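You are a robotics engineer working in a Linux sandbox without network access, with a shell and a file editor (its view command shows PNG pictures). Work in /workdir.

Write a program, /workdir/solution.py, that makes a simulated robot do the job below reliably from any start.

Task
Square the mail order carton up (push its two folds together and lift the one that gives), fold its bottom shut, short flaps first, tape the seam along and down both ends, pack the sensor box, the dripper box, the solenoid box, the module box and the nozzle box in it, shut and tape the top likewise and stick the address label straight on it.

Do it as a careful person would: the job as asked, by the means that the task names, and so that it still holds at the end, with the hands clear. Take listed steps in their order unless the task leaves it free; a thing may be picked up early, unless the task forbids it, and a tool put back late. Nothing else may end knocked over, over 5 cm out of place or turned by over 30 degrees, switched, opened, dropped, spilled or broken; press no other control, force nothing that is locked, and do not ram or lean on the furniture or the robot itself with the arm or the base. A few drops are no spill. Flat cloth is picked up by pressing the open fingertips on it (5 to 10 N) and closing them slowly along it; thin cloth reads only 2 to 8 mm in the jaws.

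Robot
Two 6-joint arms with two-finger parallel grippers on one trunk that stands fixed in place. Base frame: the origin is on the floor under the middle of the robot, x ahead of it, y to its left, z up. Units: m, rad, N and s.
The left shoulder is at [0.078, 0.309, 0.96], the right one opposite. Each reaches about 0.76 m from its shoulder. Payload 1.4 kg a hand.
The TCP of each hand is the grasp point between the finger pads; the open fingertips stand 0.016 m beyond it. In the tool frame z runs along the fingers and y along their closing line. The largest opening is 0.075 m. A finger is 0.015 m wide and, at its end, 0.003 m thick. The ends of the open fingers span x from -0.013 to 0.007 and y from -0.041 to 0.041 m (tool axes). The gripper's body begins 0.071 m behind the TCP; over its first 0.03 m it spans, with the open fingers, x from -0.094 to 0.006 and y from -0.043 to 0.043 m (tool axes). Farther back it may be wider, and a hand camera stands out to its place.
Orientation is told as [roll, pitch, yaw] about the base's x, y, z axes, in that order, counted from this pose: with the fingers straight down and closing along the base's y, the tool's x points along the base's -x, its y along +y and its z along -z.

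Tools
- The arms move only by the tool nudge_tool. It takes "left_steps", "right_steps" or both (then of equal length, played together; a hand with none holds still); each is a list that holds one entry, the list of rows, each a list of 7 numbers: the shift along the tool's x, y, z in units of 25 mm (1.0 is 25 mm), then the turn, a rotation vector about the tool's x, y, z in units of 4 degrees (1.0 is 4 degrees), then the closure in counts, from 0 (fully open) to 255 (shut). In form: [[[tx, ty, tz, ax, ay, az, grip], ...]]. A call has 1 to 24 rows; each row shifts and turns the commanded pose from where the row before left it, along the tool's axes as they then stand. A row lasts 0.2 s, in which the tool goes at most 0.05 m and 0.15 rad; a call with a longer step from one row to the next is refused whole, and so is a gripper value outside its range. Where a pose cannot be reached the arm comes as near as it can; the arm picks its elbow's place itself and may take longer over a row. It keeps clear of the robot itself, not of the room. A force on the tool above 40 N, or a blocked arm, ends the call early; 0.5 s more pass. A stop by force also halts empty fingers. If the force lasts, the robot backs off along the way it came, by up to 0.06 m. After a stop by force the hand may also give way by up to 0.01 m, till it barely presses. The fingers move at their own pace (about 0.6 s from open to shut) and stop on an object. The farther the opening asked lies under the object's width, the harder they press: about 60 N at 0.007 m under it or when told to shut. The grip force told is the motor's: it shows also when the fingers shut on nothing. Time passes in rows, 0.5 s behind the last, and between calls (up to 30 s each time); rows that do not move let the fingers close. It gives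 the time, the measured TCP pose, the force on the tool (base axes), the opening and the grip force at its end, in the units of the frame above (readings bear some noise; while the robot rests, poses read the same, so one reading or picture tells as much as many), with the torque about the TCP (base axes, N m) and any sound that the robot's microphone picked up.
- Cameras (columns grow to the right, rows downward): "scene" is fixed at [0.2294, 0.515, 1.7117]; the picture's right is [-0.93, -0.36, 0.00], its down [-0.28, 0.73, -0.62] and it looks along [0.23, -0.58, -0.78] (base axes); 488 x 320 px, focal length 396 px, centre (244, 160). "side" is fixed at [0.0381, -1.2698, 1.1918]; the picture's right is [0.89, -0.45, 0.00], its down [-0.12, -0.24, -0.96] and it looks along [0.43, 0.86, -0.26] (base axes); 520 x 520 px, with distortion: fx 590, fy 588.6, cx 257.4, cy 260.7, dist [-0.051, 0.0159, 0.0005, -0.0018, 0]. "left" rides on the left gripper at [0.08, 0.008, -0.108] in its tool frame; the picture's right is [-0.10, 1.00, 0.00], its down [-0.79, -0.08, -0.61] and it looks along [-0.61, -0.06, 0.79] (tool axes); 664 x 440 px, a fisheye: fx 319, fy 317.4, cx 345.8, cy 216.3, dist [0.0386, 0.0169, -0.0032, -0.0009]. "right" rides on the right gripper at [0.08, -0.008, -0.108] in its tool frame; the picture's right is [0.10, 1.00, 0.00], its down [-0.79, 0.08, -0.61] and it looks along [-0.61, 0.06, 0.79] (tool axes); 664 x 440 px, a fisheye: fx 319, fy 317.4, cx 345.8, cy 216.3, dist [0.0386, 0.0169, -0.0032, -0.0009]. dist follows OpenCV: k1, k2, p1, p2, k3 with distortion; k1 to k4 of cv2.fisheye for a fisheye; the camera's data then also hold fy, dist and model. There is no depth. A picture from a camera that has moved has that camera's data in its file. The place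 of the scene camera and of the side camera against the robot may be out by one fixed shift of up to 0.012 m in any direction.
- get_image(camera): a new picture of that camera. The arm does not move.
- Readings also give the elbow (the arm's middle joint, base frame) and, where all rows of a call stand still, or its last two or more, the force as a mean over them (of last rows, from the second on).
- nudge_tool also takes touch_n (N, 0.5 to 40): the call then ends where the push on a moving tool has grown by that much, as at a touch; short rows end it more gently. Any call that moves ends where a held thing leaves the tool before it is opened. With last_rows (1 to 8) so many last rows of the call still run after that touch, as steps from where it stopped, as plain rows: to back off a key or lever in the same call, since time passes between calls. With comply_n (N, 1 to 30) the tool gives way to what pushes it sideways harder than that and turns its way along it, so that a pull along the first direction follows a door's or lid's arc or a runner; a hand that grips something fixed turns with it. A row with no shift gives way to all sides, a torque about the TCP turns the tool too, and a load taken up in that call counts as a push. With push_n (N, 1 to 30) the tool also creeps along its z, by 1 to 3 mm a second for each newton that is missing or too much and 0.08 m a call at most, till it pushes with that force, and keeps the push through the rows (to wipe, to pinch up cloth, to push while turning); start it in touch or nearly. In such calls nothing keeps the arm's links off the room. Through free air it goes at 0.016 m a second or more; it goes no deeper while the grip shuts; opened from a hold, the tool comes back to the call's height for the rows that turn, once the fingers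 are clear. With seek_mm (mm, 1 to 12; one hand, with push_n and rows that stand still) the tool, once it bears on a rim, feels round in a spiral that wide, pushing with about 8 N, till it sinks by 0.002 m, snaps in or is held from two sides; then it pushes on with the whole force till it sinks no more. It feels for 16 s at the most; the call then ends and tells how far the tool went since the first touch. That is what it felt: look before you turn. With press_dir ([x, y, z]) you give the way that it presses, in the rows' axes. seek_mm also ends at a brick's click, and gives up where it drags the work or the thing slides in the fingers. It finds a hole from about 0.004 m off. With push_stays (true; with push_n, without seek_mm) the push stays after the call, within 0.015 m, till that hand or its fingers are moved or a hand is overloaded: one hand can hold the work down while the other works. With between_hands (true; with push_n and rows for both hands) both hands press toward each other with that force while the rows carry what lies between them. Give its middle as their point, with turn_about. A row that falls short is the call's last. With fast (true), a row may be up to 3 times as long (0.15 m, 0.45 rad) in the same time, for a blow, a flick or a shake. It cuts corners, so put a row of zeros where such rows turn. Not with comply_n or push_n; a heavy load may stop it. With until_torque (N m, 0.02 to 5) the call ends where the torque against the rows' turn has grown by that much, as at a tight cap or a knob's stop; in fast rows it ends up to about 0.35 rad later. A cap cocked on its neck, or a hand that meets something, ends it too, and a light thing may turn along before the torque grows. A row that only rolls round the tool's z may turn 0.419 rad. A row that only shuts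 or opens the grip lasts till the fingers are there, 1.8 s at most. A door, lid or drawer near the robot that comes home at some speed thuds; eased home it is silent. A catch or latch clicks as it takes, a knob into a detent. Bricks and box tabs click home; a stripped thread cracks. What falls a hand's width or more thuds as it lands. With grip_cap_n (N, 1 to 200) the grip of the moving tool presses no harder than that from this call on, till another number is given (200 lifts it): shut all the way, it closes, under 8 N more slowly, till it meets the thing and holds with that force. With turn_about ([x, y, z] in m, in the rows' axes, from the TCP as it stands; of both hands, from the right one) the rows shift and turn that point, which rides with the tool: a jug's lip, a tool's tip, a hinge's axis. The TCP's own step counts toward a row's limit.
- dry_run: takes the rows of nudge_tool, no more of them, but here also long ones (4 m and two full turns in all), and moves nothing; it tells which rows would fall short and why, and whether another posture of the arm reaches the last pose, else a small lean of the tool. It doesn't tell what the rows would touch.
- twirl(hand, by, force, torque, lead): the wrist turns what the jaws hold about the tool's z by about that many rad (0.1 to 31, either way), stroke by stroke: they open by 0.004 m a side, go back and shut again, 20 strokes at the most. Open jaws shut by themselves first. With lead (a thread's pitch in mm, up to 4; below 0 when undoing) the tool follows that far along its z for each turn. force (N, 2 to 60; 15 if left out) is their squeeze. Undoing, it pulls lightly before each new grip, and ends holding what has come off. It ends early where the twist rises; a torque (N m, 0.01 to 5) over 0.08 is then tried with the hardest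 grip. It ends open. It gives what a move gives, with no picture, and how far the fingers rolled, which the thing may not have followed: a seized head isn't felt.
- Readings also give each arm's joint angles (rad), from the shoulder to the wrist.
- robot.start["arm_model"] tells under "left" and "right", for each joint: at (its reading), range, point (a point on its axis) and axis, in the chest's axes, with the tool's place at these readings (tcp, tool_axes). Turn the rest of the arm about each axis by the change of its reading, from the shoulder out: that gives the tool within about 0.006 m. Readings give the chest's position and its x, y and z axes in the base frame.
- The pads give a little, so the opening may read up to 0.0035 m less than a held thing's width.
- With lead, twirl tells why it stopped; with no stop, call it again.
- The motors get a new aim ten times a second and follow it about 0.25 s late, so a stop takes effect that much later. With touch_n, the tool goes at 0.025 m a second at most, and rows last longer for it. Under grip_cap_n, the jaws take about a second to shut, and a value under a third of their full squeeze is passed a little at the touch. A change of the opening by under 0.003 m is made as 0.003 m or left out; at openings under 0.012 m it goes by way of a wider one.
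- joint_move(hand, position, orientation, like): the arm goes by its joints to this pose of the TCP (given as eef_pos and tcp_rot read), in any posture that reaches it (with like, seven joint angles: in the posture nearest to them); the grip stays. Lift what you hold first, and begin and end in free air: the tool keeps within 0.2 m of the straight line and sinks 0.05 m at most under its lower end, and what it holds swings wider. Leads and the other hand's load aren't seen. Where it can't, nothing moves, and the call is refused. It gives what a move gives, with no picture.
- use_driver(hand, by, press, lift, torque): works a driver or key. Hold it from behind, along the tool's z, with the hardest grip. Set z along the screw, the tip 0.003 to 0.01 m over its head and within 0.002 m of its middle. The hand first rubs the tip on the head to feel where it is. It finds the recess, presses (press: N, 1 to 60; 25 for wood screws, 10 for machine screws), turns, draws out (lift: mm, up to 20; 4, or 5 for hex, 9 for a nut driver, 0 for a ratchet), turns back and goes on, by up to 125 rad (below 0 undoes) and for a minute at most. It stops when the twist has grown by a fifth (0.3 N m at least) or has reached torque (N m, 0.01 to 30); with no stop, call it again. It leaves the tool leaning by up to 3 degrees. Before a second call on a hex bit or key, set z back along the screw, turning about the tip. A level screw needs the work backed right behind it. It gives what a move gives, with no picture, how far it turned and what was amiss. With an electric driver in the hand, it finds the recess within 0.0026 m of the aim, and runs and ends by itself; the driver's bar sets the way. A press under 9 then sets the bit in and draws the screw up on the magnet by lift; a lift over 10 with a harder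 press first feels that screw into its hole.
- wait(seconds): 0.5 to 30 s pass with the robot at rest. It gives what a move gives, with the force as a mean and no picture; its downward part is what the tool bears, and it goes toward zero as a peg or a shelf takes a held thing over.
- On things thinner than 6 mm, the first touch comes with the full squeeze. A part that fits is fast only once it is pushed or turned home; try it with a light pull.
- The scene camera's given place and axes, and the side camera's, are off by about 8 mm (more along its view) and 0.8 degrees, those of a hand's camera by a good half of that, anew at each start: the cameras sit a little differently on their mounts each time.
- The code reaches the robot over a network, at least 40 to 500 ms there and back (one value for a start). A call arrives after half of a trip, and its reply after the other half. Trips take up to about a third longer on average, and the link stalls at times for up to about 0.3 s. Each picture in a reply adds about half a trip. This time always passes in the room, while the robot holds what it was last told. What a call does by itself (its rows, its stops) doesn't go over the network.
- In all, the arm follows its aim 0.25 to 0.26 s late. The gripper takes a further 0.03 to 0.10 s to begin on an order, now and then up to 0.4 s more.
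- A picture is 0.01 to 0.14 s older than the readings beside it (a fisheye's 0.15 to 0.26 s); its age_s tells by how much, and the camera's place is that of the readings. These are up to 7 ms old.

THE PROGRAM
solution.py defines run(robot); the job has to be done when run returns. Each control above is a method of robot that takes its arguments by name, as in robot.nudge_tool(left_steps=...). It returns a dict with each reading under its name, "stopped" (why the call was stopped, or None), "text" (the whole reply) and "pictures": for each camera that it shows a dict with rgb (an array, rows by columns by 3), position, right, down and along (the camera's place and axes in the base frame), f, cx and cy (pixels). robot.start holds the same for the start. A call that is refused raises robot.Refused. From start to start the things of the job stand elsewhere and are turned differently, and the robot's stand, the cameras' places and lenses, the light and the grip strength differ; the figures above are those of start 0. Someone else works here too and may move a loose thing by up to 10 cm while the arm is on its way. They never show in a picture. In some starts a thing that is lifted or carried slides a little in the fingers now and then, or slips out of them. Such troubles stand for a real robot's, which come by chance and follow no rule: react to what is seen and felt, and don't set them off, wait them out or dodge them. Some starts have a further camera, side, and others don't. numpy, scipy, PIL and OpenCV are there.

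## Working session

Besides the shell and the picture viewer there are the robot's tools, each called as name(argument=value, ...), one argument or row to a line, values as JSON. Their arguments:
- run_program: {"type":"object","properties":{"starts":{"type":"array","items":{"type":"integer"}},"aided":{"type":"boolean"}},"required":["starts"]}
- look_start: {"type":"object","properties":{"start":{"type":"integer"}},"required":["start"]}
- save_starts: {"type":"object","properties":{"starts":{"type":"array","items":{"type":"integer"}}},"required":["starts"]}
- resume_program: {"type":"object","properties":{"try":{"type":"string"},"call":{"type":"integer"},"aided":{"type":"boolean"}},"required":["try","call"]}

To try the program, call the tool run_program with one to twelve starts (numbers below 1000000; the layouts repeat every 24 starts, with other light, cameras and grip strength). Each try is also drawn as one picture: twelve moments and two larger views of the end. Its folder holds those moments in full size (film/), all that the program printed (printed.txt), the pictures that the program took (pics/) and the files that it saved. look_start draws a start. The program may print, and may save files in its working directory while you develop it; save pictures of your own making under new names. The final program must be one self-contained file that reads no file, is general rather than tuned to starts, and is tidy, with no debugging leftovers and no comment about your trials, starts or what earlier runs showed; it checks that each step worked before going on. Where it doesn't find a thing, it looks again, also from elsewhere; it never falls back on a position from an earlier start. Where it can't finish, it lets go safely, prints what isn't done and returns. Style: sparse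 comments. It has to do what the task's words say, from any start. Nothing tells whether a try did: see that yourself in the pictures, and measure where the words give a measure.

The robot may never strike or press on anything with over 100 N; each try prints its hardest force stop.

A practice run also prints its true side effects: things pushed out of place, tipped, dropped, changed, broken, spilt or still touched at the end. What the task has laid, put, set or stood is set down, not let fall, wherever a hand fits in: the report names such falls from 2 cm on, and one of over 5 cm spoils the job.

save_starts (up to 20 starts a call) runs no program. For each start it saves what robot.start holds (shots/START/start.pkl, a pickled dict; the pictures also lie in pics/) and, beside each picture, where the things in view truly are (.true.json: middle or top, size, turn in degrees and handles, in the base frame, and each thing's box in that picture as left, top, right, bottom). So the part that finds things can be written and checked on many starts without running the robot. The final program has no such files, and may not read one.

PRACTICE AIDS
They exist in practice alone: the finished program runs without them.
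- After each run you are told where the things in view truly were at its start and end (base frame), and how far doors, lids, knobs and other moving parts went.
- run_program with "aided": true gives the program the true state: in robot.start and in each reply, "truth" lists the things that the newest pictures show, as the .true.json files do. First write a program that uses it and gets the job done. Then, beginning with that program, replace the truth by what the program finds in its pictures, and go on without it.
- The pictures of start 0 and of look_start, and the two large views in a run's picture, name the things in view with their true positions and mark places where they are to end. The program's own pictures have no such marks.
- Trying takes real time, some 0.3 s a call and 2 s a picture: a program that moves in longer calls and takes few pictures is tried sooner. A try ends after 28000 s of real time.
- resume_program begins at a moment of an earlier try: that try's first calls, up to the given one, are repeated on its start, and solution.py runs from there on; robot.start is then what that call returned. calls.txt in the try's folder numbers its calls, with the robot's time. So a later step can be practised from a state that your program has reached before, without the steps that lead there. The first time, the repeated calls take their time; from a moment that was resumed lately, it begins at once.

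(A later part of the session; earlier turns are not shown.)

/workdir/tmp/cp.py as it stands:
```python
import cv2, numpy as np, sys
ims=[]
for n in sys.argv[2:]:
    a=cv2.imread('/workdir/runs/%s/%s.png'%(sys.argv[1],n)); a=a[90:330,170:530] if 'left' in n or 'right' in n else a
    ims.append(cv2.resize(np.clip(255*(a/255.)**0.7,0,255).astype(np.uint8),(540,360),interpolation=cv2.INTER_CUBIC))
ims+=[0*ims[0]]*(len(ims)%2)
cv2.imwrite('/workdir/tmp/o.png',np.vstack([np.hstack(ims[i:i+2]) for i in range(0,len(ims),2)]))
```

resume_program(
  try="076_start10",
  call=199,
  aided=true,
)

```text
start 10: the program ran to its end; ended at 391 s after 44 calls; force stops 0; side effects: none; picture: runs/082_start10/film.png
truly, at the start (base frame, m): mail order carton middle [0.526, -0.219, 0.742], turned -82.0 degrees; sensor box middle [0.499, 0.104, 0.76], turned 153.0 degrees; mail order carton inside top [0.481, -0.225, 0.828], turned -82.0 degrees; dripper box middle [0.456, -0.008, 0.757], turned -29.0 degrees; solenoid box middle [0.35, 0.16, 0.76], turned -77.0 degrees; module box middle [0.475, 0.235, 0.756], turned -54.0 degrees; nozzle box middle [0.35, 0.066, 0.755], turned -151.0 degrees; address label middle [0.614, 0.084, 0.815], turned -100.0 degrees; mail order carton left bottom flap middle [0.431, -0.197, 0.749], turned to 0.0 degrees (shut 90.0, open 0.0); mail order carton front bottom flap middle [0.433, -0.233, 0.742], turned to 0.0 degrees (shut 90.0, open 0.0); mail order carton left wall middle [0.52, -0.184, 0.749], turned to 2.0 degrees (shut 90.0, open 0.0); mail order carton back bottom flap middle [0.457, -0.401, 0.752], turned to 0.0 degrees (shut 90.0, open 0.0); mail order carton right bottom flap middle [0.466, -0.435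, 0.745], turned to -0.0 degrees (shut 90.0, open 0.0); mail order carton back wall middle [0.55, -0.387, 0.752], turned to 178.0 degrees (shut 90.0, open 0.0); mail order carton left top flap middle [0.609, -0.171, 0.749], turned to 0.0 degrees (shut 90.0, open 0.0); mail order carton front top flap middle [0.618, -0.205, 0.742], turned to 0.0 degrees (shut 90.0, open 0.0)
truly, at the end (base frame, m): mail order carton middle [0.6, -0.105, 0.742], turned -97.0 degrees; sensor box middle [0.474, 0.346, 0.76], turned 159.0 degrees; mail order carton inside top [0.556, -0.099, 0.829], turned -97.0 degrees; dripper box middle [0.598, 0.299, 0.757], turned 30.0 degrees; solenoid box middle [0.35, 0.16, 0.76], turned -77.0 degrees; module box middle [0.475, 0.235, 0.756], turned -54.0 degrees; nozzle box middle [0.349, 0.348, 0.755], turned 10.0 degrees; address label middle [0.614, 0.084, 0.815], turned -100.0 degrees; mail order carton back bottom flap middle [0.515, -0.098, 0.941], turned to -37.2 degrees (shut 90.0, open 0.0); mail order carton left bottom flap middle [0.525, 0.025, 0.829], turned to 0.2 degrees (shut 90.0, open 0.0); mail order carton back wall middle [0.6, -0.108, 0.916], turned to 91.2 degrees (shut 90.0, open 0.0); mail order carton left wall middle [0.614, 0.015, 0.829], turned to 88.8 degrees (shut 90.0, open 0.0); mail order carton right bottom flap middle [0.497, -0.217, 0.828], turned to -0.0 degrees (shut 90.0, open 0.0); mail order carton back top flap middle [0.693, -0.119, 0.916], turned to 0.0 degrees (shut 90.0, open 0.0); mail order carton front bottom flap middle [0.507, -0.094, 0.742], turned to 0.7 degrees (shut 90.0, open 0.0); label feeder middle [0.64, 0.079, 0.777], turned -100.0 degrees
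truly, parts that move: mail order carton left bottom flap turns from 90 (shut) to 0 (open) degrees: 0 at the start, 0 to 0.3 on the way, 0.2 at the end; mail order carton front bottom flap turns from 90 (shut) to 0 (open) degrees: 0 at the start, 0 to 0.7 on the way, 0.7 at the end; mail order carton left wall turns from 90 (shut) to 0 (open) degrees: 2 at the start, 2 to 96.6 on the way, 88.8 at the end; mail order carton back bottom flap turns from 90 (shut) to 0 (open) degrees: 0 at the start, -77.2 to 1.8 on the way, -37.2 at the end; mail order carton right bottom flap turns from 90 (shut) to 0 (open) degrees: -0 at the start, -0.1 to -0 on the way, -0 at the end; mail order carton back wall turns from 90 (shut) to 0 (open) degrees: 178 at the start, 45 to 178 on the way, 91.2 at the end; mail order carton left top flap turns from 90 (shut) to 0 (open) degrees: 0 at the start, 0 to 0.4 on the way, 0.4 at the end; mail order carton front top flap turns from 90 (shut) to 0 (open) degrees: 0 at the start, 0 to 0 on the way, 0 at the end
```

```bash
cd /workdir && grep -v "TEXT" runs/082_start10/log.txt | sed 's/ L \[.*eL/ eL/; s/eR.*//' | cut -c1-200; python3 tmp/cp.py 082_start10 w0_scene w2_scene w4_scene w7_scene
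```

```text
   astray 200 left [0.017 0.041] [-0.002 -0.018 -0.01  -0.011 -0.01   0.005] [-1.8  3.   2.7]
  [206] confirm lies 0.588 -0.212 yaw -4 sh 92 fl [0 0 0 0] [0 0 0 0] | share 0.88 err 3 mm 0.5 deg sh 1 [0 0 0 0]
w0     sh 92 at [-1  0  0] rot [0 0 0] fl [0 0 0 0] eL [ 0 -1 -2] 
       tcp/flap [ 21. -17.   3.] z [0.43 0.9  0.01] gap 0.0031 F [-4.8  3.5  3.4] q [-0.83  0.95  0.17 -2.7   0.36  1.54] low -0
w1     sh 90 at [-20  16  38] rot [-1  5  1] fl [0 0 2 0] eL [3 1 9] 
       tcp/flap [ 19. -15.  -1.] z [ 0.42  0.91 -0.01] gap 0.0031 F [ 3.9 -4.  -4.5] q [-0.84  0.78  0.25 -2.61  0.34  1.5 ] low 25
w2     sh 89 at [-80  36  66] rot [-2 17  7] fl [0 0 2 0] eL [ 3  0 12] 
       tcp/flap [ 19. -15.  -1.] z [ 0.42  0.91 -0.01] gap 0.0031 F [ 3.4 -2.7 -3.4] q [-0.88  0.53  0.33 -2.36  0.21  1.32] low 25
w3     sh 89 at [-151   66   74] rot [-1 31 12] fl [0 0 0 0] eL [ -4   1 -11] 
       tcp/flap [ 20. -16.  -0.] z [ 0.42  0.91 -0.01] gap 0.0031 F [ 0.6  1.2 -5.8] q [-0.89  0.35  0.31 -1.99  0.14  1.09] low -1
w4     sh 96 at [-168   62   75] rot [ 1 33 16] fl [  0   0 -12   0] eL [-14  -9 -23] 
       tcp/flap [ 23. -19.  -3.] z [ 0.43  0.9  -0.02] gap 0.0031 F [-2.2 -3.1 -8.3] q [-0.87  0.31  0.16 -1.68  0.14  0.89] low -8
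w5     sh 97 at [-171   60   74] rot [-1 33 17] fl [  0   0 -28   0] eL [-26 -25 -18] 
       tcp/flap [ 23. -19.  -3.] z [ 0.43  0.9  -0.05] gap 0.0036 F [-9.3  1.  -5.3] q [-0.8   0.35 -0.   -1.48  0.25  0.63] low -8
w6     sh 88 at [-169   72   63] rot [-3 31 13] fl [  0   0 -44   0] eL [-39 -42  -1] 
       tcp/flap [ 23. -20.  -5.] z [ 0.43  0.9  -0.07] gap 0.0048 F [-11.8   0.8  -4.1] q [-0.7   0.44 -0.13 -1.42  0.46  0.41] low -8
w7     sh 85 at [-174   73   57] rot [-5 26 12] fl [  0   0 -68   0] eL [-61 -52  25] 
       tcp/flap [ 22. -20.  -6.] z [ 0.42  0.91 -0.08] gap 0.0039 F [-13.1  -2.7   5.1] q [-0.63  0.52 -0.24 -1.35  0.66  0.21] low -8
w0     sh 85 at [-174   73   57] rot [-5 26 12] fl [  0   0 -68   0] eL [-61 -52  26] 
       tcp/flap [ 22. -20.  -6.] z [ 0.42  0.91 -0.08] gap 0.0039 F [-13.1  -2.7   5.1] q [-0.63  0.52 -0.24 -1.35  0.66  0.21] low -8
w1     sh 81 at [-174   71   53] rot [-7 22 13] fl [  0   0 -77   0] eL [-64 -57  40] 
       tcp/flap [ 23. -21.  -8.] z [ 0.41  0.91 -0.08] gap 0.0034 F [-9.8 -6.6 16.8] q [-0.63  0.52 -0.19 -1.43  0.69  0.14] low -8
   astray 233 right [0.02  0.041] [-0.018  0.049 -0.006 -0.004 -0.005 -0.002] [0. 1. 1.]
  [238] see lies 0.599 -0.107 yaw -7 sh 89 fl [  1   0 -37   0] [0 0 0 0] | share 0.46 err 48 mm 90.0 deg sh 3 [0 0 0 0] BAD
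  [243] see lies 0.599 -0.107 yaw -7 sh 89 fl [  1   0 -37   0] [0 0 0 0] | share 0.80 err 2 mm 0.2 deg sh -0 [0 0 0 0]
```

View /workdir/tmp/o.png

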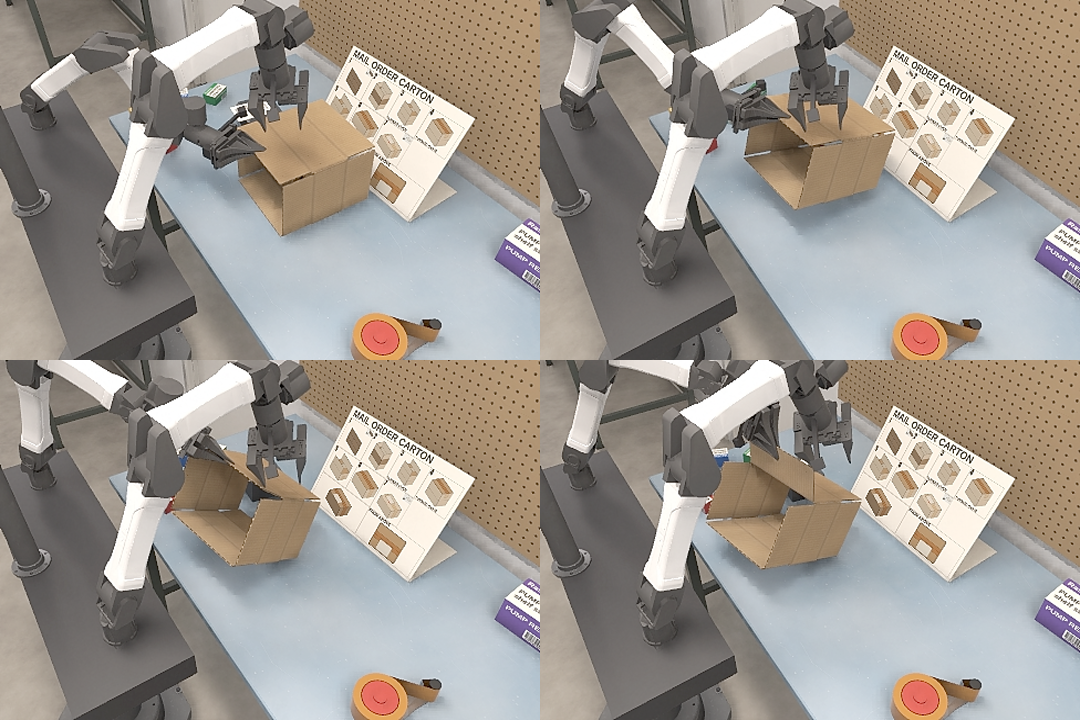

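```bash
cd /workdir && wc -l src/*.py && grep -n "    def \|^def \|^class " src/job.py
```

```text
    78 src/aid.py
   401 src/arm.py
    93 src/base.py
    52 src/cam.py
    82 src/carton.py
    96 src/dev.py
   307 src/eyes.py
  1129 src/job.py
    68 src/kin.py
   352 src/see.py
  2658 total
17:def standing(place):
23:def floor_frame(carton):
29:def end_walls(F):
33:def over_slot(F, T):
39:def arc(length, turn):
43:def gun_grasp(tilt, flip):
51:class Job(Eyes, Aided):
52:    def __init__(self, link):
60:    def taped(self):
63:    def flat_plan(self):
86:    def push_flat(self, contacts, normal, moves):
108:    def place_flat(self, side, ahead, turn):
117:    def pin_way(self, c):
131:    def pin_layer(self, way):
146:    def fold_way(self, c, angles, gap, partner):
161:    def square(self):
199:    def pinch(self, arm, force):
203:    def tumble(self, end, yaw, target):
216:    def stand_up(self, end, yaw, target):
243:    def tip_way(self, arm, tips, normals, states, touched, partner, what):
251:    def flap_way(self, arm, wall, states, offs, partner, along):
258:    def by_side(self, walls):
261:    def crease_way(self, wall, holder=None):
284:    def break_crease(self, wall, holder=None):
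313:    def press_flaps(self, walls, lasts, force, aside=0.0):
337:    def let_go(self, ways):
342:    def shut_short_flaps(self):
348:    def latch_short_flaps(self):
359:    def shut_long_flaps(self):
365:    def reach_both(self, goals, gap=None):
372:    def foot_frame(self):
377:    def carton_place(self):
381:    def wall_way(self, arm, frames, high, offs, what):
397:    def herd(self, target):
417:    def lay_down(self):
446:    def gun_ways(self, gun, grasp):
450:    def rate_gun(self, guns, cost):
458:    def gun_picks(self):
464:    def take_gun(self, gun, grasp):
478:    def hold_gun(self, grasp):
484:    def check_gun(self):
496:    def put_gun(self, gun):
508:    def move_gun(self, spots, cost):
520:    def gun_is_ready(self):
524:    def stage_gun(self):
540:    def return_gun(self):
546:    def seam_frame(self):
552:    def rolling(self, S, along, up, tilt):
558:    def press_top(self, options, gap, partner, cost, force=20, check=False):
582:    def brace(self, partner, force=20):
590:    def lift_off(self, arm, height=0.06):
594:    def roller(self, S):
597:    def roll(self, S, along, up, tilt, push=(0, 0), speed=0.04):
607:    def start_tape(self, S):
636:    def end_tape(self, S):
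661:    def can_tape(self):
666:    def tape_shows(self):
679:    def tape(self):
701:    def box_grasps(self, name):
711:    def box_balls(self, name, grasp):
717:    def rate_grasps(self, arm, name, T, carton=None):
724:    def take_box(self, arm, name, P, grasp):
739:    def slot_grasps(self, name, carton):
748:    def slot(self, name, carton):
752:    def free_spots(self, name):
770:    def restage(self, name):
795:    def set_down(self, arm):
810:    def packing_grasp(self, name, carton):
817:    def in_the_way(self, name):
822:    def work_zone(self):
827:    def clear_work_zone(self):
835:    def slot_way(self, name, grasp):
851:    def pack_box(self, name):
876:    def label_spot(self):
880:    def label_way(self, spot, grasp):
886:    def label_pick(self, place):
901:    def take_label(self):
921:    def stick_label(self):
950:    def slide_carton(self, target):
984:    def clear_of(self, arm, way):
989:    def approach(self, arm, way, gap=None, within=0.003):
994:    def back_off(self, arm):
1016:    def recover(self):
1035:    def stands_at(self, place, slack=1):
1038:    def opening_step(self):
1048:    def closing_step(self, end):
1065:    def next_step(self):
1102:    def attempt(self, words, method, *arguments):
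1111:    def work(self):
```

```bash
cd /workdir && sed -n 1,330p src/job.py
```

```text
# ---------------------------------------------------------------- the job
GUN_BALLS = np.array([[0.04 + 0.03 * math.cos(a), 0.007 + 0.03 * math.sin(a), 0, 0.03] for a in np.arange(6) * math.pi / 3]
                     + [[0.138, -0.044, z, 0.018] for z in (-0.012, 0.012)] + [[0.105, -0.03, 0, 0.026]]
                     + [[x, -0.017, 0, 0.017] for x in (-0.14, -0.11, -0.08, -0.05, -0.02)])
ROLLER, ROLLER_R = np.array([0.143, -0.051, 0]), 0.011
FLOOR = TABLE + 2 * CARD
CORNER = np.array([0.007, 0.003, TIP])
# where the boxes go: from the carton's middle away from the left arm and to the left, and on which other box
SLOTS = {"module": (0.088, 0.033, None), "nozzle": (0.003, 0.033, None), "sensor": (0.071, -0.033, None),
         "dripper": (0.073, -0.033, "sensor"), "solenoid": (0.081, 0.033, "module")}
# where the carton stands for each part of the job: x, y and the heading of its seam
SHORT_FLAPS, TAPING, TIPPING, PACKING = (0.46, -0.14, -60 * D2R), (0.46, -0.14, -35 * D2R), (0.48, -0.1, 0), (0.425, -0.03, -42 * D2R)


def standing(place):
    """An open carton that stands upright at a place."""
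    M = pose([*place[:2], TABLE + CARD / 2 + HIGH_LONG], rz(place[2] - math.pi / 2) @ ry(-math.pi / 2))
    return Carton(M @ pose([0, 0, -WIDE / 2 - CARD / 2]), math.pi / 2, [[math.pi / 2] * 4, [0] * 4])


def floor_frame(carton):
    """Frame on the floor of the open carton, x along it and away from the left arm."""
    M = carton.middle
    return pose([*M[:2, 3], FLOOR], rz(wrap(math.atan2(M[1, 1], M[0, 1]) + 0.7, math.pi) - 0.7))


def end_walls(F):
    return [(F @ pose([end * (LONG / 2 + 0.1), 0, 0]), np.array([0.1, 0.1, up])) for end, up in ((-1, 0.215), (1, 0.183))]


def over_slot(F, T):
    """Where the tool last stops on its way down to these poses in the carton."""
    along, _, high = np.moveaxis((inv(F) @ T)[..., :3, 3], -1, 0)
    return pose(np.multiply.outer(0.25 * np.minimum(0.055 - along, 0), F[:3, 0]) + np.multiply.outer(np.maximum(0.025, 0.063 - high), EZ)) @ T


def arc(length, turn):
    return pose((length * np.sinc(turn / 2 / math.pi))[:, None] * rz(turn / 2)[..., 0], rz(turn))


def gun_grasp(tilt, flip):
    return pose(GUN_GRIP, frame(ry(-np.asarray(tilt, float)) @ -EZ, y=flip * EY))


GUN_GRIP, GUN_TILTS = np.array([-0.07, -0.017, 0]), np.arange(0, 61, 10) * D2R
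GUN_GRASPS, TAPING_GRASP = gun_grasp(GUN_TILTS, 1), gun_grasp(0.1, -1)


class Job(Eyes, Aided):
    def __init__(self, link):
        super().__init__(link)
        self.home = self.gun_spot = self.grasp = None
        self.cleared, self.gun_home, self.labelled, self.unsure = False, False, False, False
        self.long_flaps_shut, self.given_up = False, False
        self.flat_tries, self.strips, self.drift = 0, 0, 0.0

    @property
    def taped(self):
        return self.carton.taped if self.carton else 0

    def flat_plan(self):
        """How far to push the flat carton sideways, then ahead and round, so that both hands can work on it."""
        M = self.carton.middle
        yaw = math.atan2(M[1, 0], M[0, 0])
        side, ahead, turn = grid(np.arange(-24, 25, 2) / 100, np.arange(25) / 100, np.arange(-50, 31, 4) * D2R + 2 * D2R)
        moves = pose(np.outer(side, EY)) @ arc(ahead, turn)
        front = M @ moves @ inv(M) @ self.carton.T
        x, y = front[:, 0, 3], front[:, 1, 3]
        off = (np.maximum(0.54 + 0.4 * np.maximum(y + 0.25, 0) - x, 0) + np.maximum(x - 0.595, 0) + np.maximum(-0.28 - y, 0)
               + np.maximum(y + 0.165, 0) + 0.15 * np.maximum(np.abs(yaw + turn + 0.25) - 0.09, 0))
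        cost = 10 * off + np.abs(side) + np.abs(ahead) + 0.12 * (side != 0) + 0.12 * (ahead != 0) + 9 * (0.11 * np.abs(turn) > np.abs(ahead) + 1e-6)
        nearest = M[0, 3] + side * M[0, 1] - (HIGH_LONG + FLAP) * M[0, 0] - 0.14 * abs(M[0, 1])
        cost += 100 * np.maximum(0.225 - nearest, 0) * (ahead != 0)
        best = np.argsort(cost)[:600]
        rim = grid((-1, 0, 1), np.linspace(-1, 1, 7), (0,)).T * [HIGH_LONG + FLAP, (LONG + WIDE) / 2, 0] + [0, 0, 0.02]
        leaning = [[x, (LONG + WIDE) / 2 + z, z] for x in (0, 0.07, HIGH_LONG + FLAP) for z in (0.04, 0.08)]
        rim = np.vstack([rim, leaning, [[-0.03, -0.27, 0.03], [-0.03, -0.3, 0.05], [-0.07, -0.31, 0.05]]])
        ends = M @ moves[best]
        room = box_distance(rim @ np.swapaxes(ends[:, :3, :3], 1, 2) + ends[:, None, :3, 3], self.fixed(("table", *SLOTS))).min(-1)
        k = best[np.argmin(cost[best] + 20 * np.maximum(0.025 - room, 0))]
        print('   plan', x[k].round(3), y[k].round(3), ((yaw + turn[k]) / D2R).round(), 'room', room[best == k].round(3))  #dev
        return side[k], ahead[k], turn[k]

    def push_flat(self, contacts, normal, moves):
        """Pushes the flat carton by fingertips at points of its rim through moves, all given in its middle's frame."""
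        c, M = self.carton, self.carton.middle
        frames = M @ np.concatenate([moves[:1], moves[:1], moves, moves[-1:]])
        back, up = np.r_[0.03, 0.02, [0] * len(moves), 0.02], np.r_[0.04, [0.003] * (len(moves) + 1), 0.03]
        states = [c.but(T=F @ inv(M) @ c.T) for F in frames]
        ways, partner = {}, None
        for arm, point in contacts.items():
            tips = [np.r_[apply(F, point - b * normal)[:2], TABLE + u] for F, b, u in zip(frames, back, up)]
            normals = unit(frames[:, :3, :3] @ normal - 2 * EZ)
            ways[arm] = self.tip_way(arm, tips, normals, states, range(12), partner, "pushing the flat carton")
            partner = arm.solve(ways[arm])[0]
        self.reach_both({arm: way[0] for arm, way in ways.items()}, 0)
        self.confirm(*ways)
        self.follow({arm: way[1] for arm, way in ways.items()}, 0.06)
        self.refine(*ways, within=0.002)
        self.follow({arm: way[2:-1] for arm, way in ways.items()}, 0.06)
        self.follow({arm: pose(np.clip(arm.goal - arm.T, -0.02, 0.02)[:3, 3] * [1, 1, 0]) @ arm.goal for arm in ways}, 0.04)
        self.follow({arm: way[-1] for arm, way in ways.items()}, 0.08)
        self.carton = states[-1]
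        self.see_carton()

    def place_flat(self, side, ahead, turn):
        print('flat', self.carton.T[:2, 3], side, ahead, turn / D2R)  #dev
        if side:
            normal, stroke = np.sign(side) * EY, np.linspace(0, min(abs(side), 0.1), 3)
            self.push_flat({self.arms[int(side > 0)]: -normal * (LONG + WIDE + CARD) / 2}, normal, pose(np.outer(stroke, normal)))
        else:
            t = np.linspace(0, 1, 4)
            self.push_flat({arm: 0.14 * arm.side * EY - (HIGH_LONG + FLAP) * EX for arm in self.arms}, EX, arc(ahead * t, turn * t))

    def pin_way(self, c):
        """Poses of the shut left fingertips on their way onto the lower layer: between the layers if there is room, else onto its ledge."""
        if c.shear == FLAT:
            level = 6 + (0, 2, -2)[self.flat_tries % 3]
            steps, tilts = [(-40, 40), (-22, 9), *((x, level) for x in (-15, -8, -2, 4)), (8, 3)], (14,)
        else:
            depth = min(100 * math.sin(c.shear), 30)
            steps, tilts = [(-35, 40), (-20, 14), (0, 10), (depth, 8), (depth, 3)], range(35, 66, 5)
        tilt, lean, roll = grid(tilts, range(10, 61, 5), range(-10, 31, 10) if c.shear > FLAT else (0,)) * D2R
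        tips = apply(c.T, [(x / 1000 - HIGH_LONG - FLAP, -0.02, z / 1000 - CARD / 2) for x, z in steps])
        options = pose(tips, (c.T[:3, :3] @ ry(-tilt) @ aimed(-math.pi / 2, lean, roll))[:, None]) @ pose(-CORNER)
        opened = [box for a in (40, 90, 125) for box in c.but(shear=a * D2R).boxes(without=(0, 4, 8, 9, 10, 11))] * int(c.shear > FLAT)
        return options[self.choose(self.left, options, self.fixed(("table",)), self.fixed()[:1] + opened, 0, False, 0.3 * np.abs(lean - 0.6), "holding the lower layer")]

    def pin_layer(self, way):
        """Comes in over the lower layer's rim, making up for its errors on the way, and bears down on it."""
        L, off = self.left, np.zeros(3)
        trace = lambda tag: print('     ', tag, (apply(inv(self.carton.T) @ L.T, CORNER) * 1e3 + [137, 20, 1.75]).round(1), L.force)  #dev
        for T in way:
            self.follow({L: pose(off) @ T}, 0.03, hold=2)
            off += 0.6 * (apply(T, CORNER) - apply(L.T, CORNER))
            trace('in')  #dev
        if apply(L.T, CORNER)[2] > TABLE + 0.009:
            raise Failed("the left fingertips have missed the lower layer")
        for force in (3, 7, 13):
            L.push = force * (0.15 * self.carton.T[:3, 0] - EZ)
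            self.settle(L, hold=1)
        trace(16)  #dev

    def fold_way(self, c, angles, gap, partner):
        """Poses of the right hand that come up to the right fold, then have a fingertip under it at these angles."""
        table, *rest = self.fixed()
        tilt, lean, roll = grid(range(30, 61, 5), range(10, 51, 5), range(-15, 31, 15)) * D2R
        along, under, taper = (-0.105, 0.009, 0) if gap else (-0.04, 0.03, 0.25)
        slope = np.maximum(angles, (math.pi / 2 + taper - tilt)[:, None])
        tips = [along, -LONG / 2, 0] - WIDE * rx(-angles)[..., 1] + under * rx(-slope)[..., 1]
        tips = np.concatenate([tips[:, :1] + [[0, -0.025, 0.04], [0, -0.02, 0.004]], tips], 1)
        tips[..., 2] = np.maximum(tips[..., 2], 0 if gap else 0.004)
        options = c.T @ pose(tips, (rx(tilt) @ aimed(0, lean, roll))[:, None]) @ pose(-self.right.point)
        cost = 2 * np.abs(tilt - 0.7 - taper / 2) + np.abs(roll)
        k = self.choose(self.right, options, rest, [table], gap, partner, cost, "lifting the fold")
        print('ramp', (np.array([tilt[k], lean[k], roll[k]]) / D2R).round())  #dev
        return options[k]

    def square(self):
        """Pushes the right fold toward the left one, whose layer the left hand holds, and lifts it: a flat carton a little, else up and over."""
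        L, R, c = self.left, self.right, self.carton
        flat, inward = c.shear == FLAT, c.T[:3, 1]
        gap, angles = (0.075, np.linspace(c.shear, 38 * D2R, 5)) if flat else (0, np.linspace(c.shear, 135 * D2R, 9))
        L.point, R.point = CORNER, CORNER - 0.0405 * flat * EY
        pin = self.pin_way(c)
        above, beside, *way = self.fold_way(c, angles, gap, L.solve(pin[-1])[0])
        self.reach_both({L: pin[0], R: above}, {L: 0, R: gap})
        self.confirm(L, R)
        self.follow({L: pin[1], R: beside}, 0.06)
        self.refine(R)
        self.flat_tries, k = self.flat_tries + 1, 0
        try:
            self.pin_layer(pin[2:])
            held, bearing = L.tip, L.goal
            R.push, L.push = inward - 2.5 * EZ, L.push - 1.5 * inward
            self.follow({R: pose(-0.006 * inward) @ way[0]}, 0.04)
            for k, angle in enumerate(angles):
                rise = min(0.47, math.pi / 2 - angle) if k else -0.45 * flat
                R.push = (4.5 if k else 3.3) * (math.cos(rise) * inward + math.sin(rise) * EZ)
                away = pose(apply(bearing, CORNER), rotv(-0.25 * flat * angle * inward) @ bearing[:3, :3]) @ pose(-CORNER)
                self.follow({R: way[k], L: away}, 0.04 + 0.02 * angle)
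                print('      lift', round(angle / D2R), ((R.T - R.goal)[:3, 3] @ c.T[:3, :3] * 1e3).round(), ((L.tip - held) @ c.T[:3, :3] * 1e3).round(), R.force, L.force)  #dev
                self.aid_lift(k)  #dev
                if norm(L.tip - held) > 0.025 or R.miss > 0.045 or (k == 0 and flat and (R.T - R.goal)[:3, 3] @ inward > 0.01):
                    raise Failed("the fold doesn't give")
            self.link.wait(seconds=8)
        finally:
            self.carton = c.but(shear=max(c.shear, 0.78 * angles[k] - 15 * D2R))
            back = [T for T, angle in zip(way[:k + 1], angles) if angle > self.carton.shear - 0.3 + 0.15 * flat][::-1]
            R.push = None
            self.follow({R: [*back, pose(-0.03 * inward + 0.01 * EZ) @ back[-1]]}, 0.08)
            L.push = None
            self.follow({L: [pose(0.004 * EZ) @ L.goal, pin[1], pin[0]]}, 0.08)
            L.point = R.point = TIP * EZ
        self.see_carton()

    def pinch(self, arm, force):
        arm.holds = "carton"
        self.jaws({arm: 0}, grip_cap_n=force)

    def tumble(self, end, yaw, target):
        """Frames of the lying carton's middle as this end is raised and it comes to stand at a new place."""
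        c = self.carton
        M = c.middle
        now = math.atan2(*((1 - 2 * end) * M[1::-1, 0]))
        start = pose(M[:3, 3], rz(now))
        corners = np.vstack([apply(inv(start) @ P, h * grid(*[(-1, 1)] * 3).T) for P, h in c.boxes()])
        frames, angles = [], np.array([0, 3, 15, 30, 45, 62, 78, 90, 90])
        for t, angle, lift in zip((0, 0.1, 0.4, 0.7, 0.9, 1, 1, 1, 1), angles, (0, 0.025, 0.02, 0.018, 0.018, 0.018, 0.018, 0.02, 0)):
            A = rz(now + wrap(yaw - now) * min(t, angle / 70)) @ ry(angle * D2R)
            frames.append(pose([*(M[:2, 3] * (1 - t) + np.array(target) * t), TABLE + lift - (corners @ A[2]).min()], A))
        return np.array(frames)

    def stand_up(self, end, yaw, target):
        L, c = self.left, self.carton
        frames = self.tumble(end, yaw, target)
        plates = c.plates()[0]
        k = 4 + 4 * end + np.argmax(plates[:4, 2, 3])
        flap = inv(frames[0]) @ plates[k]
        heading, side, along = grid(np.arange(-65, 66, 5) * D2R, (1, -1), (-0.02, 0, 0.02))
        G = pose(np.c_[0 * along + flap[0, 3] - FLAP / 2 + 0.02, along, 0 * along + flap[2, 3]],
                 frame(rz(heading)[..., 0], y=side[:, None] * EZ))
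        ways = frames @ G[:, None]
        ways = np.concatenate([pose(-0.05 * frames[0, :3, 0]) @ ways[:, :1], ways], 1)
        fits = self.rate(L, ways[:, :2], c.boxes(), gap=0.04, partner=False) > 0.3
        way = ways[self.choose(L, ways, self.fixed(), gap=0.03, partner=False, cost=20.0 * ~fits + 10 * np.abs(along), what="standing the carton up")]
        self.approach(L, way, 0.06, 0.004)
        self.confirm(L)
        self.follow({L: way[1]}, 0.06)
        self.pinch(L, 30)
        L.load = (0.1, apply(inv(way[1]), frames[0, :3, 3]))
        self.follow({L: way[2:9]}, 0.1)
        L.load = None
        self.follow({L: way[9]}, 0.03)
        self.jaws({L: 0.05}, grip_cap_n=200)
        L.release()
        self.follow({L: pose(0.05 * EZ) @ L.goal}, 0.06)
        c.moved(frames[-1] @ inv(frames[0]))
        self.see_carton()

    def tip_way(self, arm, tips, normals, states, touched, partner, what):
        """Poses of the shut fingertips that push along the normals at these points, as the carton goes through states."""
        heading, lean, roll = grid(np.arange(-75, 76, 15), np.arange(0, 81, 10), np.arange(-105, 106, 15)) * D2R
        A = aimed(arm.heading(tips[0]) + heading, lean, roll)
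        table, *rest = self.fixed()
        return self.thread(arm, tip_pose(np.array(tips)[:, None], A), [rest + s.boxes(without=touched) for s in states],
                           [[table] + [s.boxes()[k] for k in touched] for s in states], 0, partner, 1 - normals @ A[:, :, 2].T, what)

    def flap_way(self, arm, wall, states, offs, partner, along):
        end = self.carton.upper
        k = 4 + 4 * end + wall
        normals = np.array([s.plates()[0][k, :3, 2] for s in states])
        tips = [s.on_flap(end, wall, 0.07, along, off) for s, off in zip(states, offs)]
        return self.tip_way(arm, tips, normals, states, (k,), partner, "folding a flap"), normals

    def by_side(self, walls):
        return dict(zip(self.arms, sorted(walls, key=lambda i: -self.carton.plates()[0][i, 1, 3])))

    def crease_way(self, wall, holder=None):
        """The hand and its poses that pinch an upright flap and turn it about its crease as far as there is room."""
        c, end = self.carton, self.carton.upper
        k, out = 4 + 4 * end + wall, (2 * end - 1) * EX
        along, lean, flip = grid(np.arange(-0.09, 0.091, 0.018) * (0.65 if wall % 2 else 1), np.arange(-70, 71, 10) * D2R, (1, -1))
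        grasps = pose((FLAP / 2 - 0.014) * out + np.outer(along, EY), frame(rz(lean) @ -out, y=flip[:, None] * EZ))
        angles = np.r_[c.flaps[end, wall], np.arange(15, 76, 10) * D2R]
        angles = angles[(angles == angles[0]) | (angles > angles[0] + 5 * D2R)]
        frames = np.array([c.folded(end, (wall,), a).plates()[0][k] for a in angles])
        ways = np.concatenate([frames[:1] @ pose(0.045 * out), frames]) @ grasps[:, None]
        avoid = self.fixed() + c.boxes(without=(k,))
        best = -np.inf, None
        for arm in self.arms if holder is None else [self.other(holder)]:
            q, margin = arm.solve(ways)
            room = np.c_[self.clearance(arm, q[:, :2], self.everything(), gap=0.05, partner=holder is not None),
                         self.clearance(arm, q[:, 2:], avoid, gap=0.0, partner=holder is not None)]
            score = np.minimum.accumulate(np.minimum(np.minimum(margin / 0.15, room / 0.012), 1), 1)[:, 1:]
            worth = 2 * score - 2 * (score < 0.3) + angles / ((25 if wall % 2 else 12) * D2R) - (3 * np.abs(along) + 0.2 * np.abs(lean))[:, None]
            i, j = np.unravel_index(np.argmax(worth - 9 * (angles < 40 * D2R)), worth.shape)
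            if worth[i, j] > best[0]:
                best = worth[i, j], score[i, j], arm, ways[i, :j + 2], angles[:j + 1]
        return best[1:]

    def break_crease(self, wall, holder=None):
        """Pinches a flap and bends it inward, pressing down so that the carton stays put."""
        score, arm, way, angles = self.crease_way(wall, holder)
        print('crease', wall, arm.hand, score.round(2), angles[-1] / D2R)  #dev
        if score < -0.2:
            raise Failed("no hand can bend a flap")
        if holder is None:
            self.clear_of(arm, way)
        self.reach(arm, way[0], 0.05)
        self.refine(arm, within=0.004)
        if holder is None:
            self.confirm(arm)
        self.follow({arm: way[1]}, 0.08)
        self.pinch(arm, 200)
        arm.push = -6.0 * EZ
        self.follow({arm: way[2:]}, 0.07)
        self.link.wait(seconds=5)
        arm.push = None
        rest = 0.68 * (angles[-1] - 12 * D2R)
        k = np.searchsorted(angles, rest)
        last = between(way[k], way[k + 1], (rest - angles[k - 1]) / (angles[k] - angles[k - 1]))
        self.follow({arm: [*way[:k:-1], last]}, 0.1)
        self.jaws({arm: 0.03})
        arm.release()
        self.follow({arm: last @ inv(way[1]) @ way[0]}, 0.1)
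        self.carton.flaps[self.carton.upper, wall] = rest
        if holder is None:
            self.see_carton()

    def press_flaps(self, walls, lasts, force, aside=0.0):
        """Presses two facing flaps in together, the left one first in lasts; gives the hands' ways back."""
        c, end, walls = self.carton, self.carton.upper, self.by_side(walls)
        first = c.flaps[end, list(walls.values())].min()
        steps = np.linspace(first, max(lasts), max(2, round((max(lasts) - first) / (18 * D2R)) + 1))
        angles = np.minimum(np.r_[first, steps][:, None], lasts)
        states = [c.folded(end, walls.values(), a) for a in angles]
        ways, normals, partner = {}, {}, None
        for arm, wall in walls.items():
            along = -aside * (arm is self.right) * np.sign(c.plates()[0][wall, 0, 1])
            ways[arm], normals[arm] = self.flap_way(arm, wall, states, np.r_[0.025, 0 * steps], partner, along)
            partner = arm.solve(ways[arm])[0]
        self.reach_both({arm: way[0] for arm, way in ways.items()}, 0)
        self.refine(*self.arms, within=0.003)
        self.confirm(*self.arms)
        for k in range(1, len(angles)):
            for arm in self.arms:
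                arm.push = normals[arm][k] * force * min(k / 3, 1)
```

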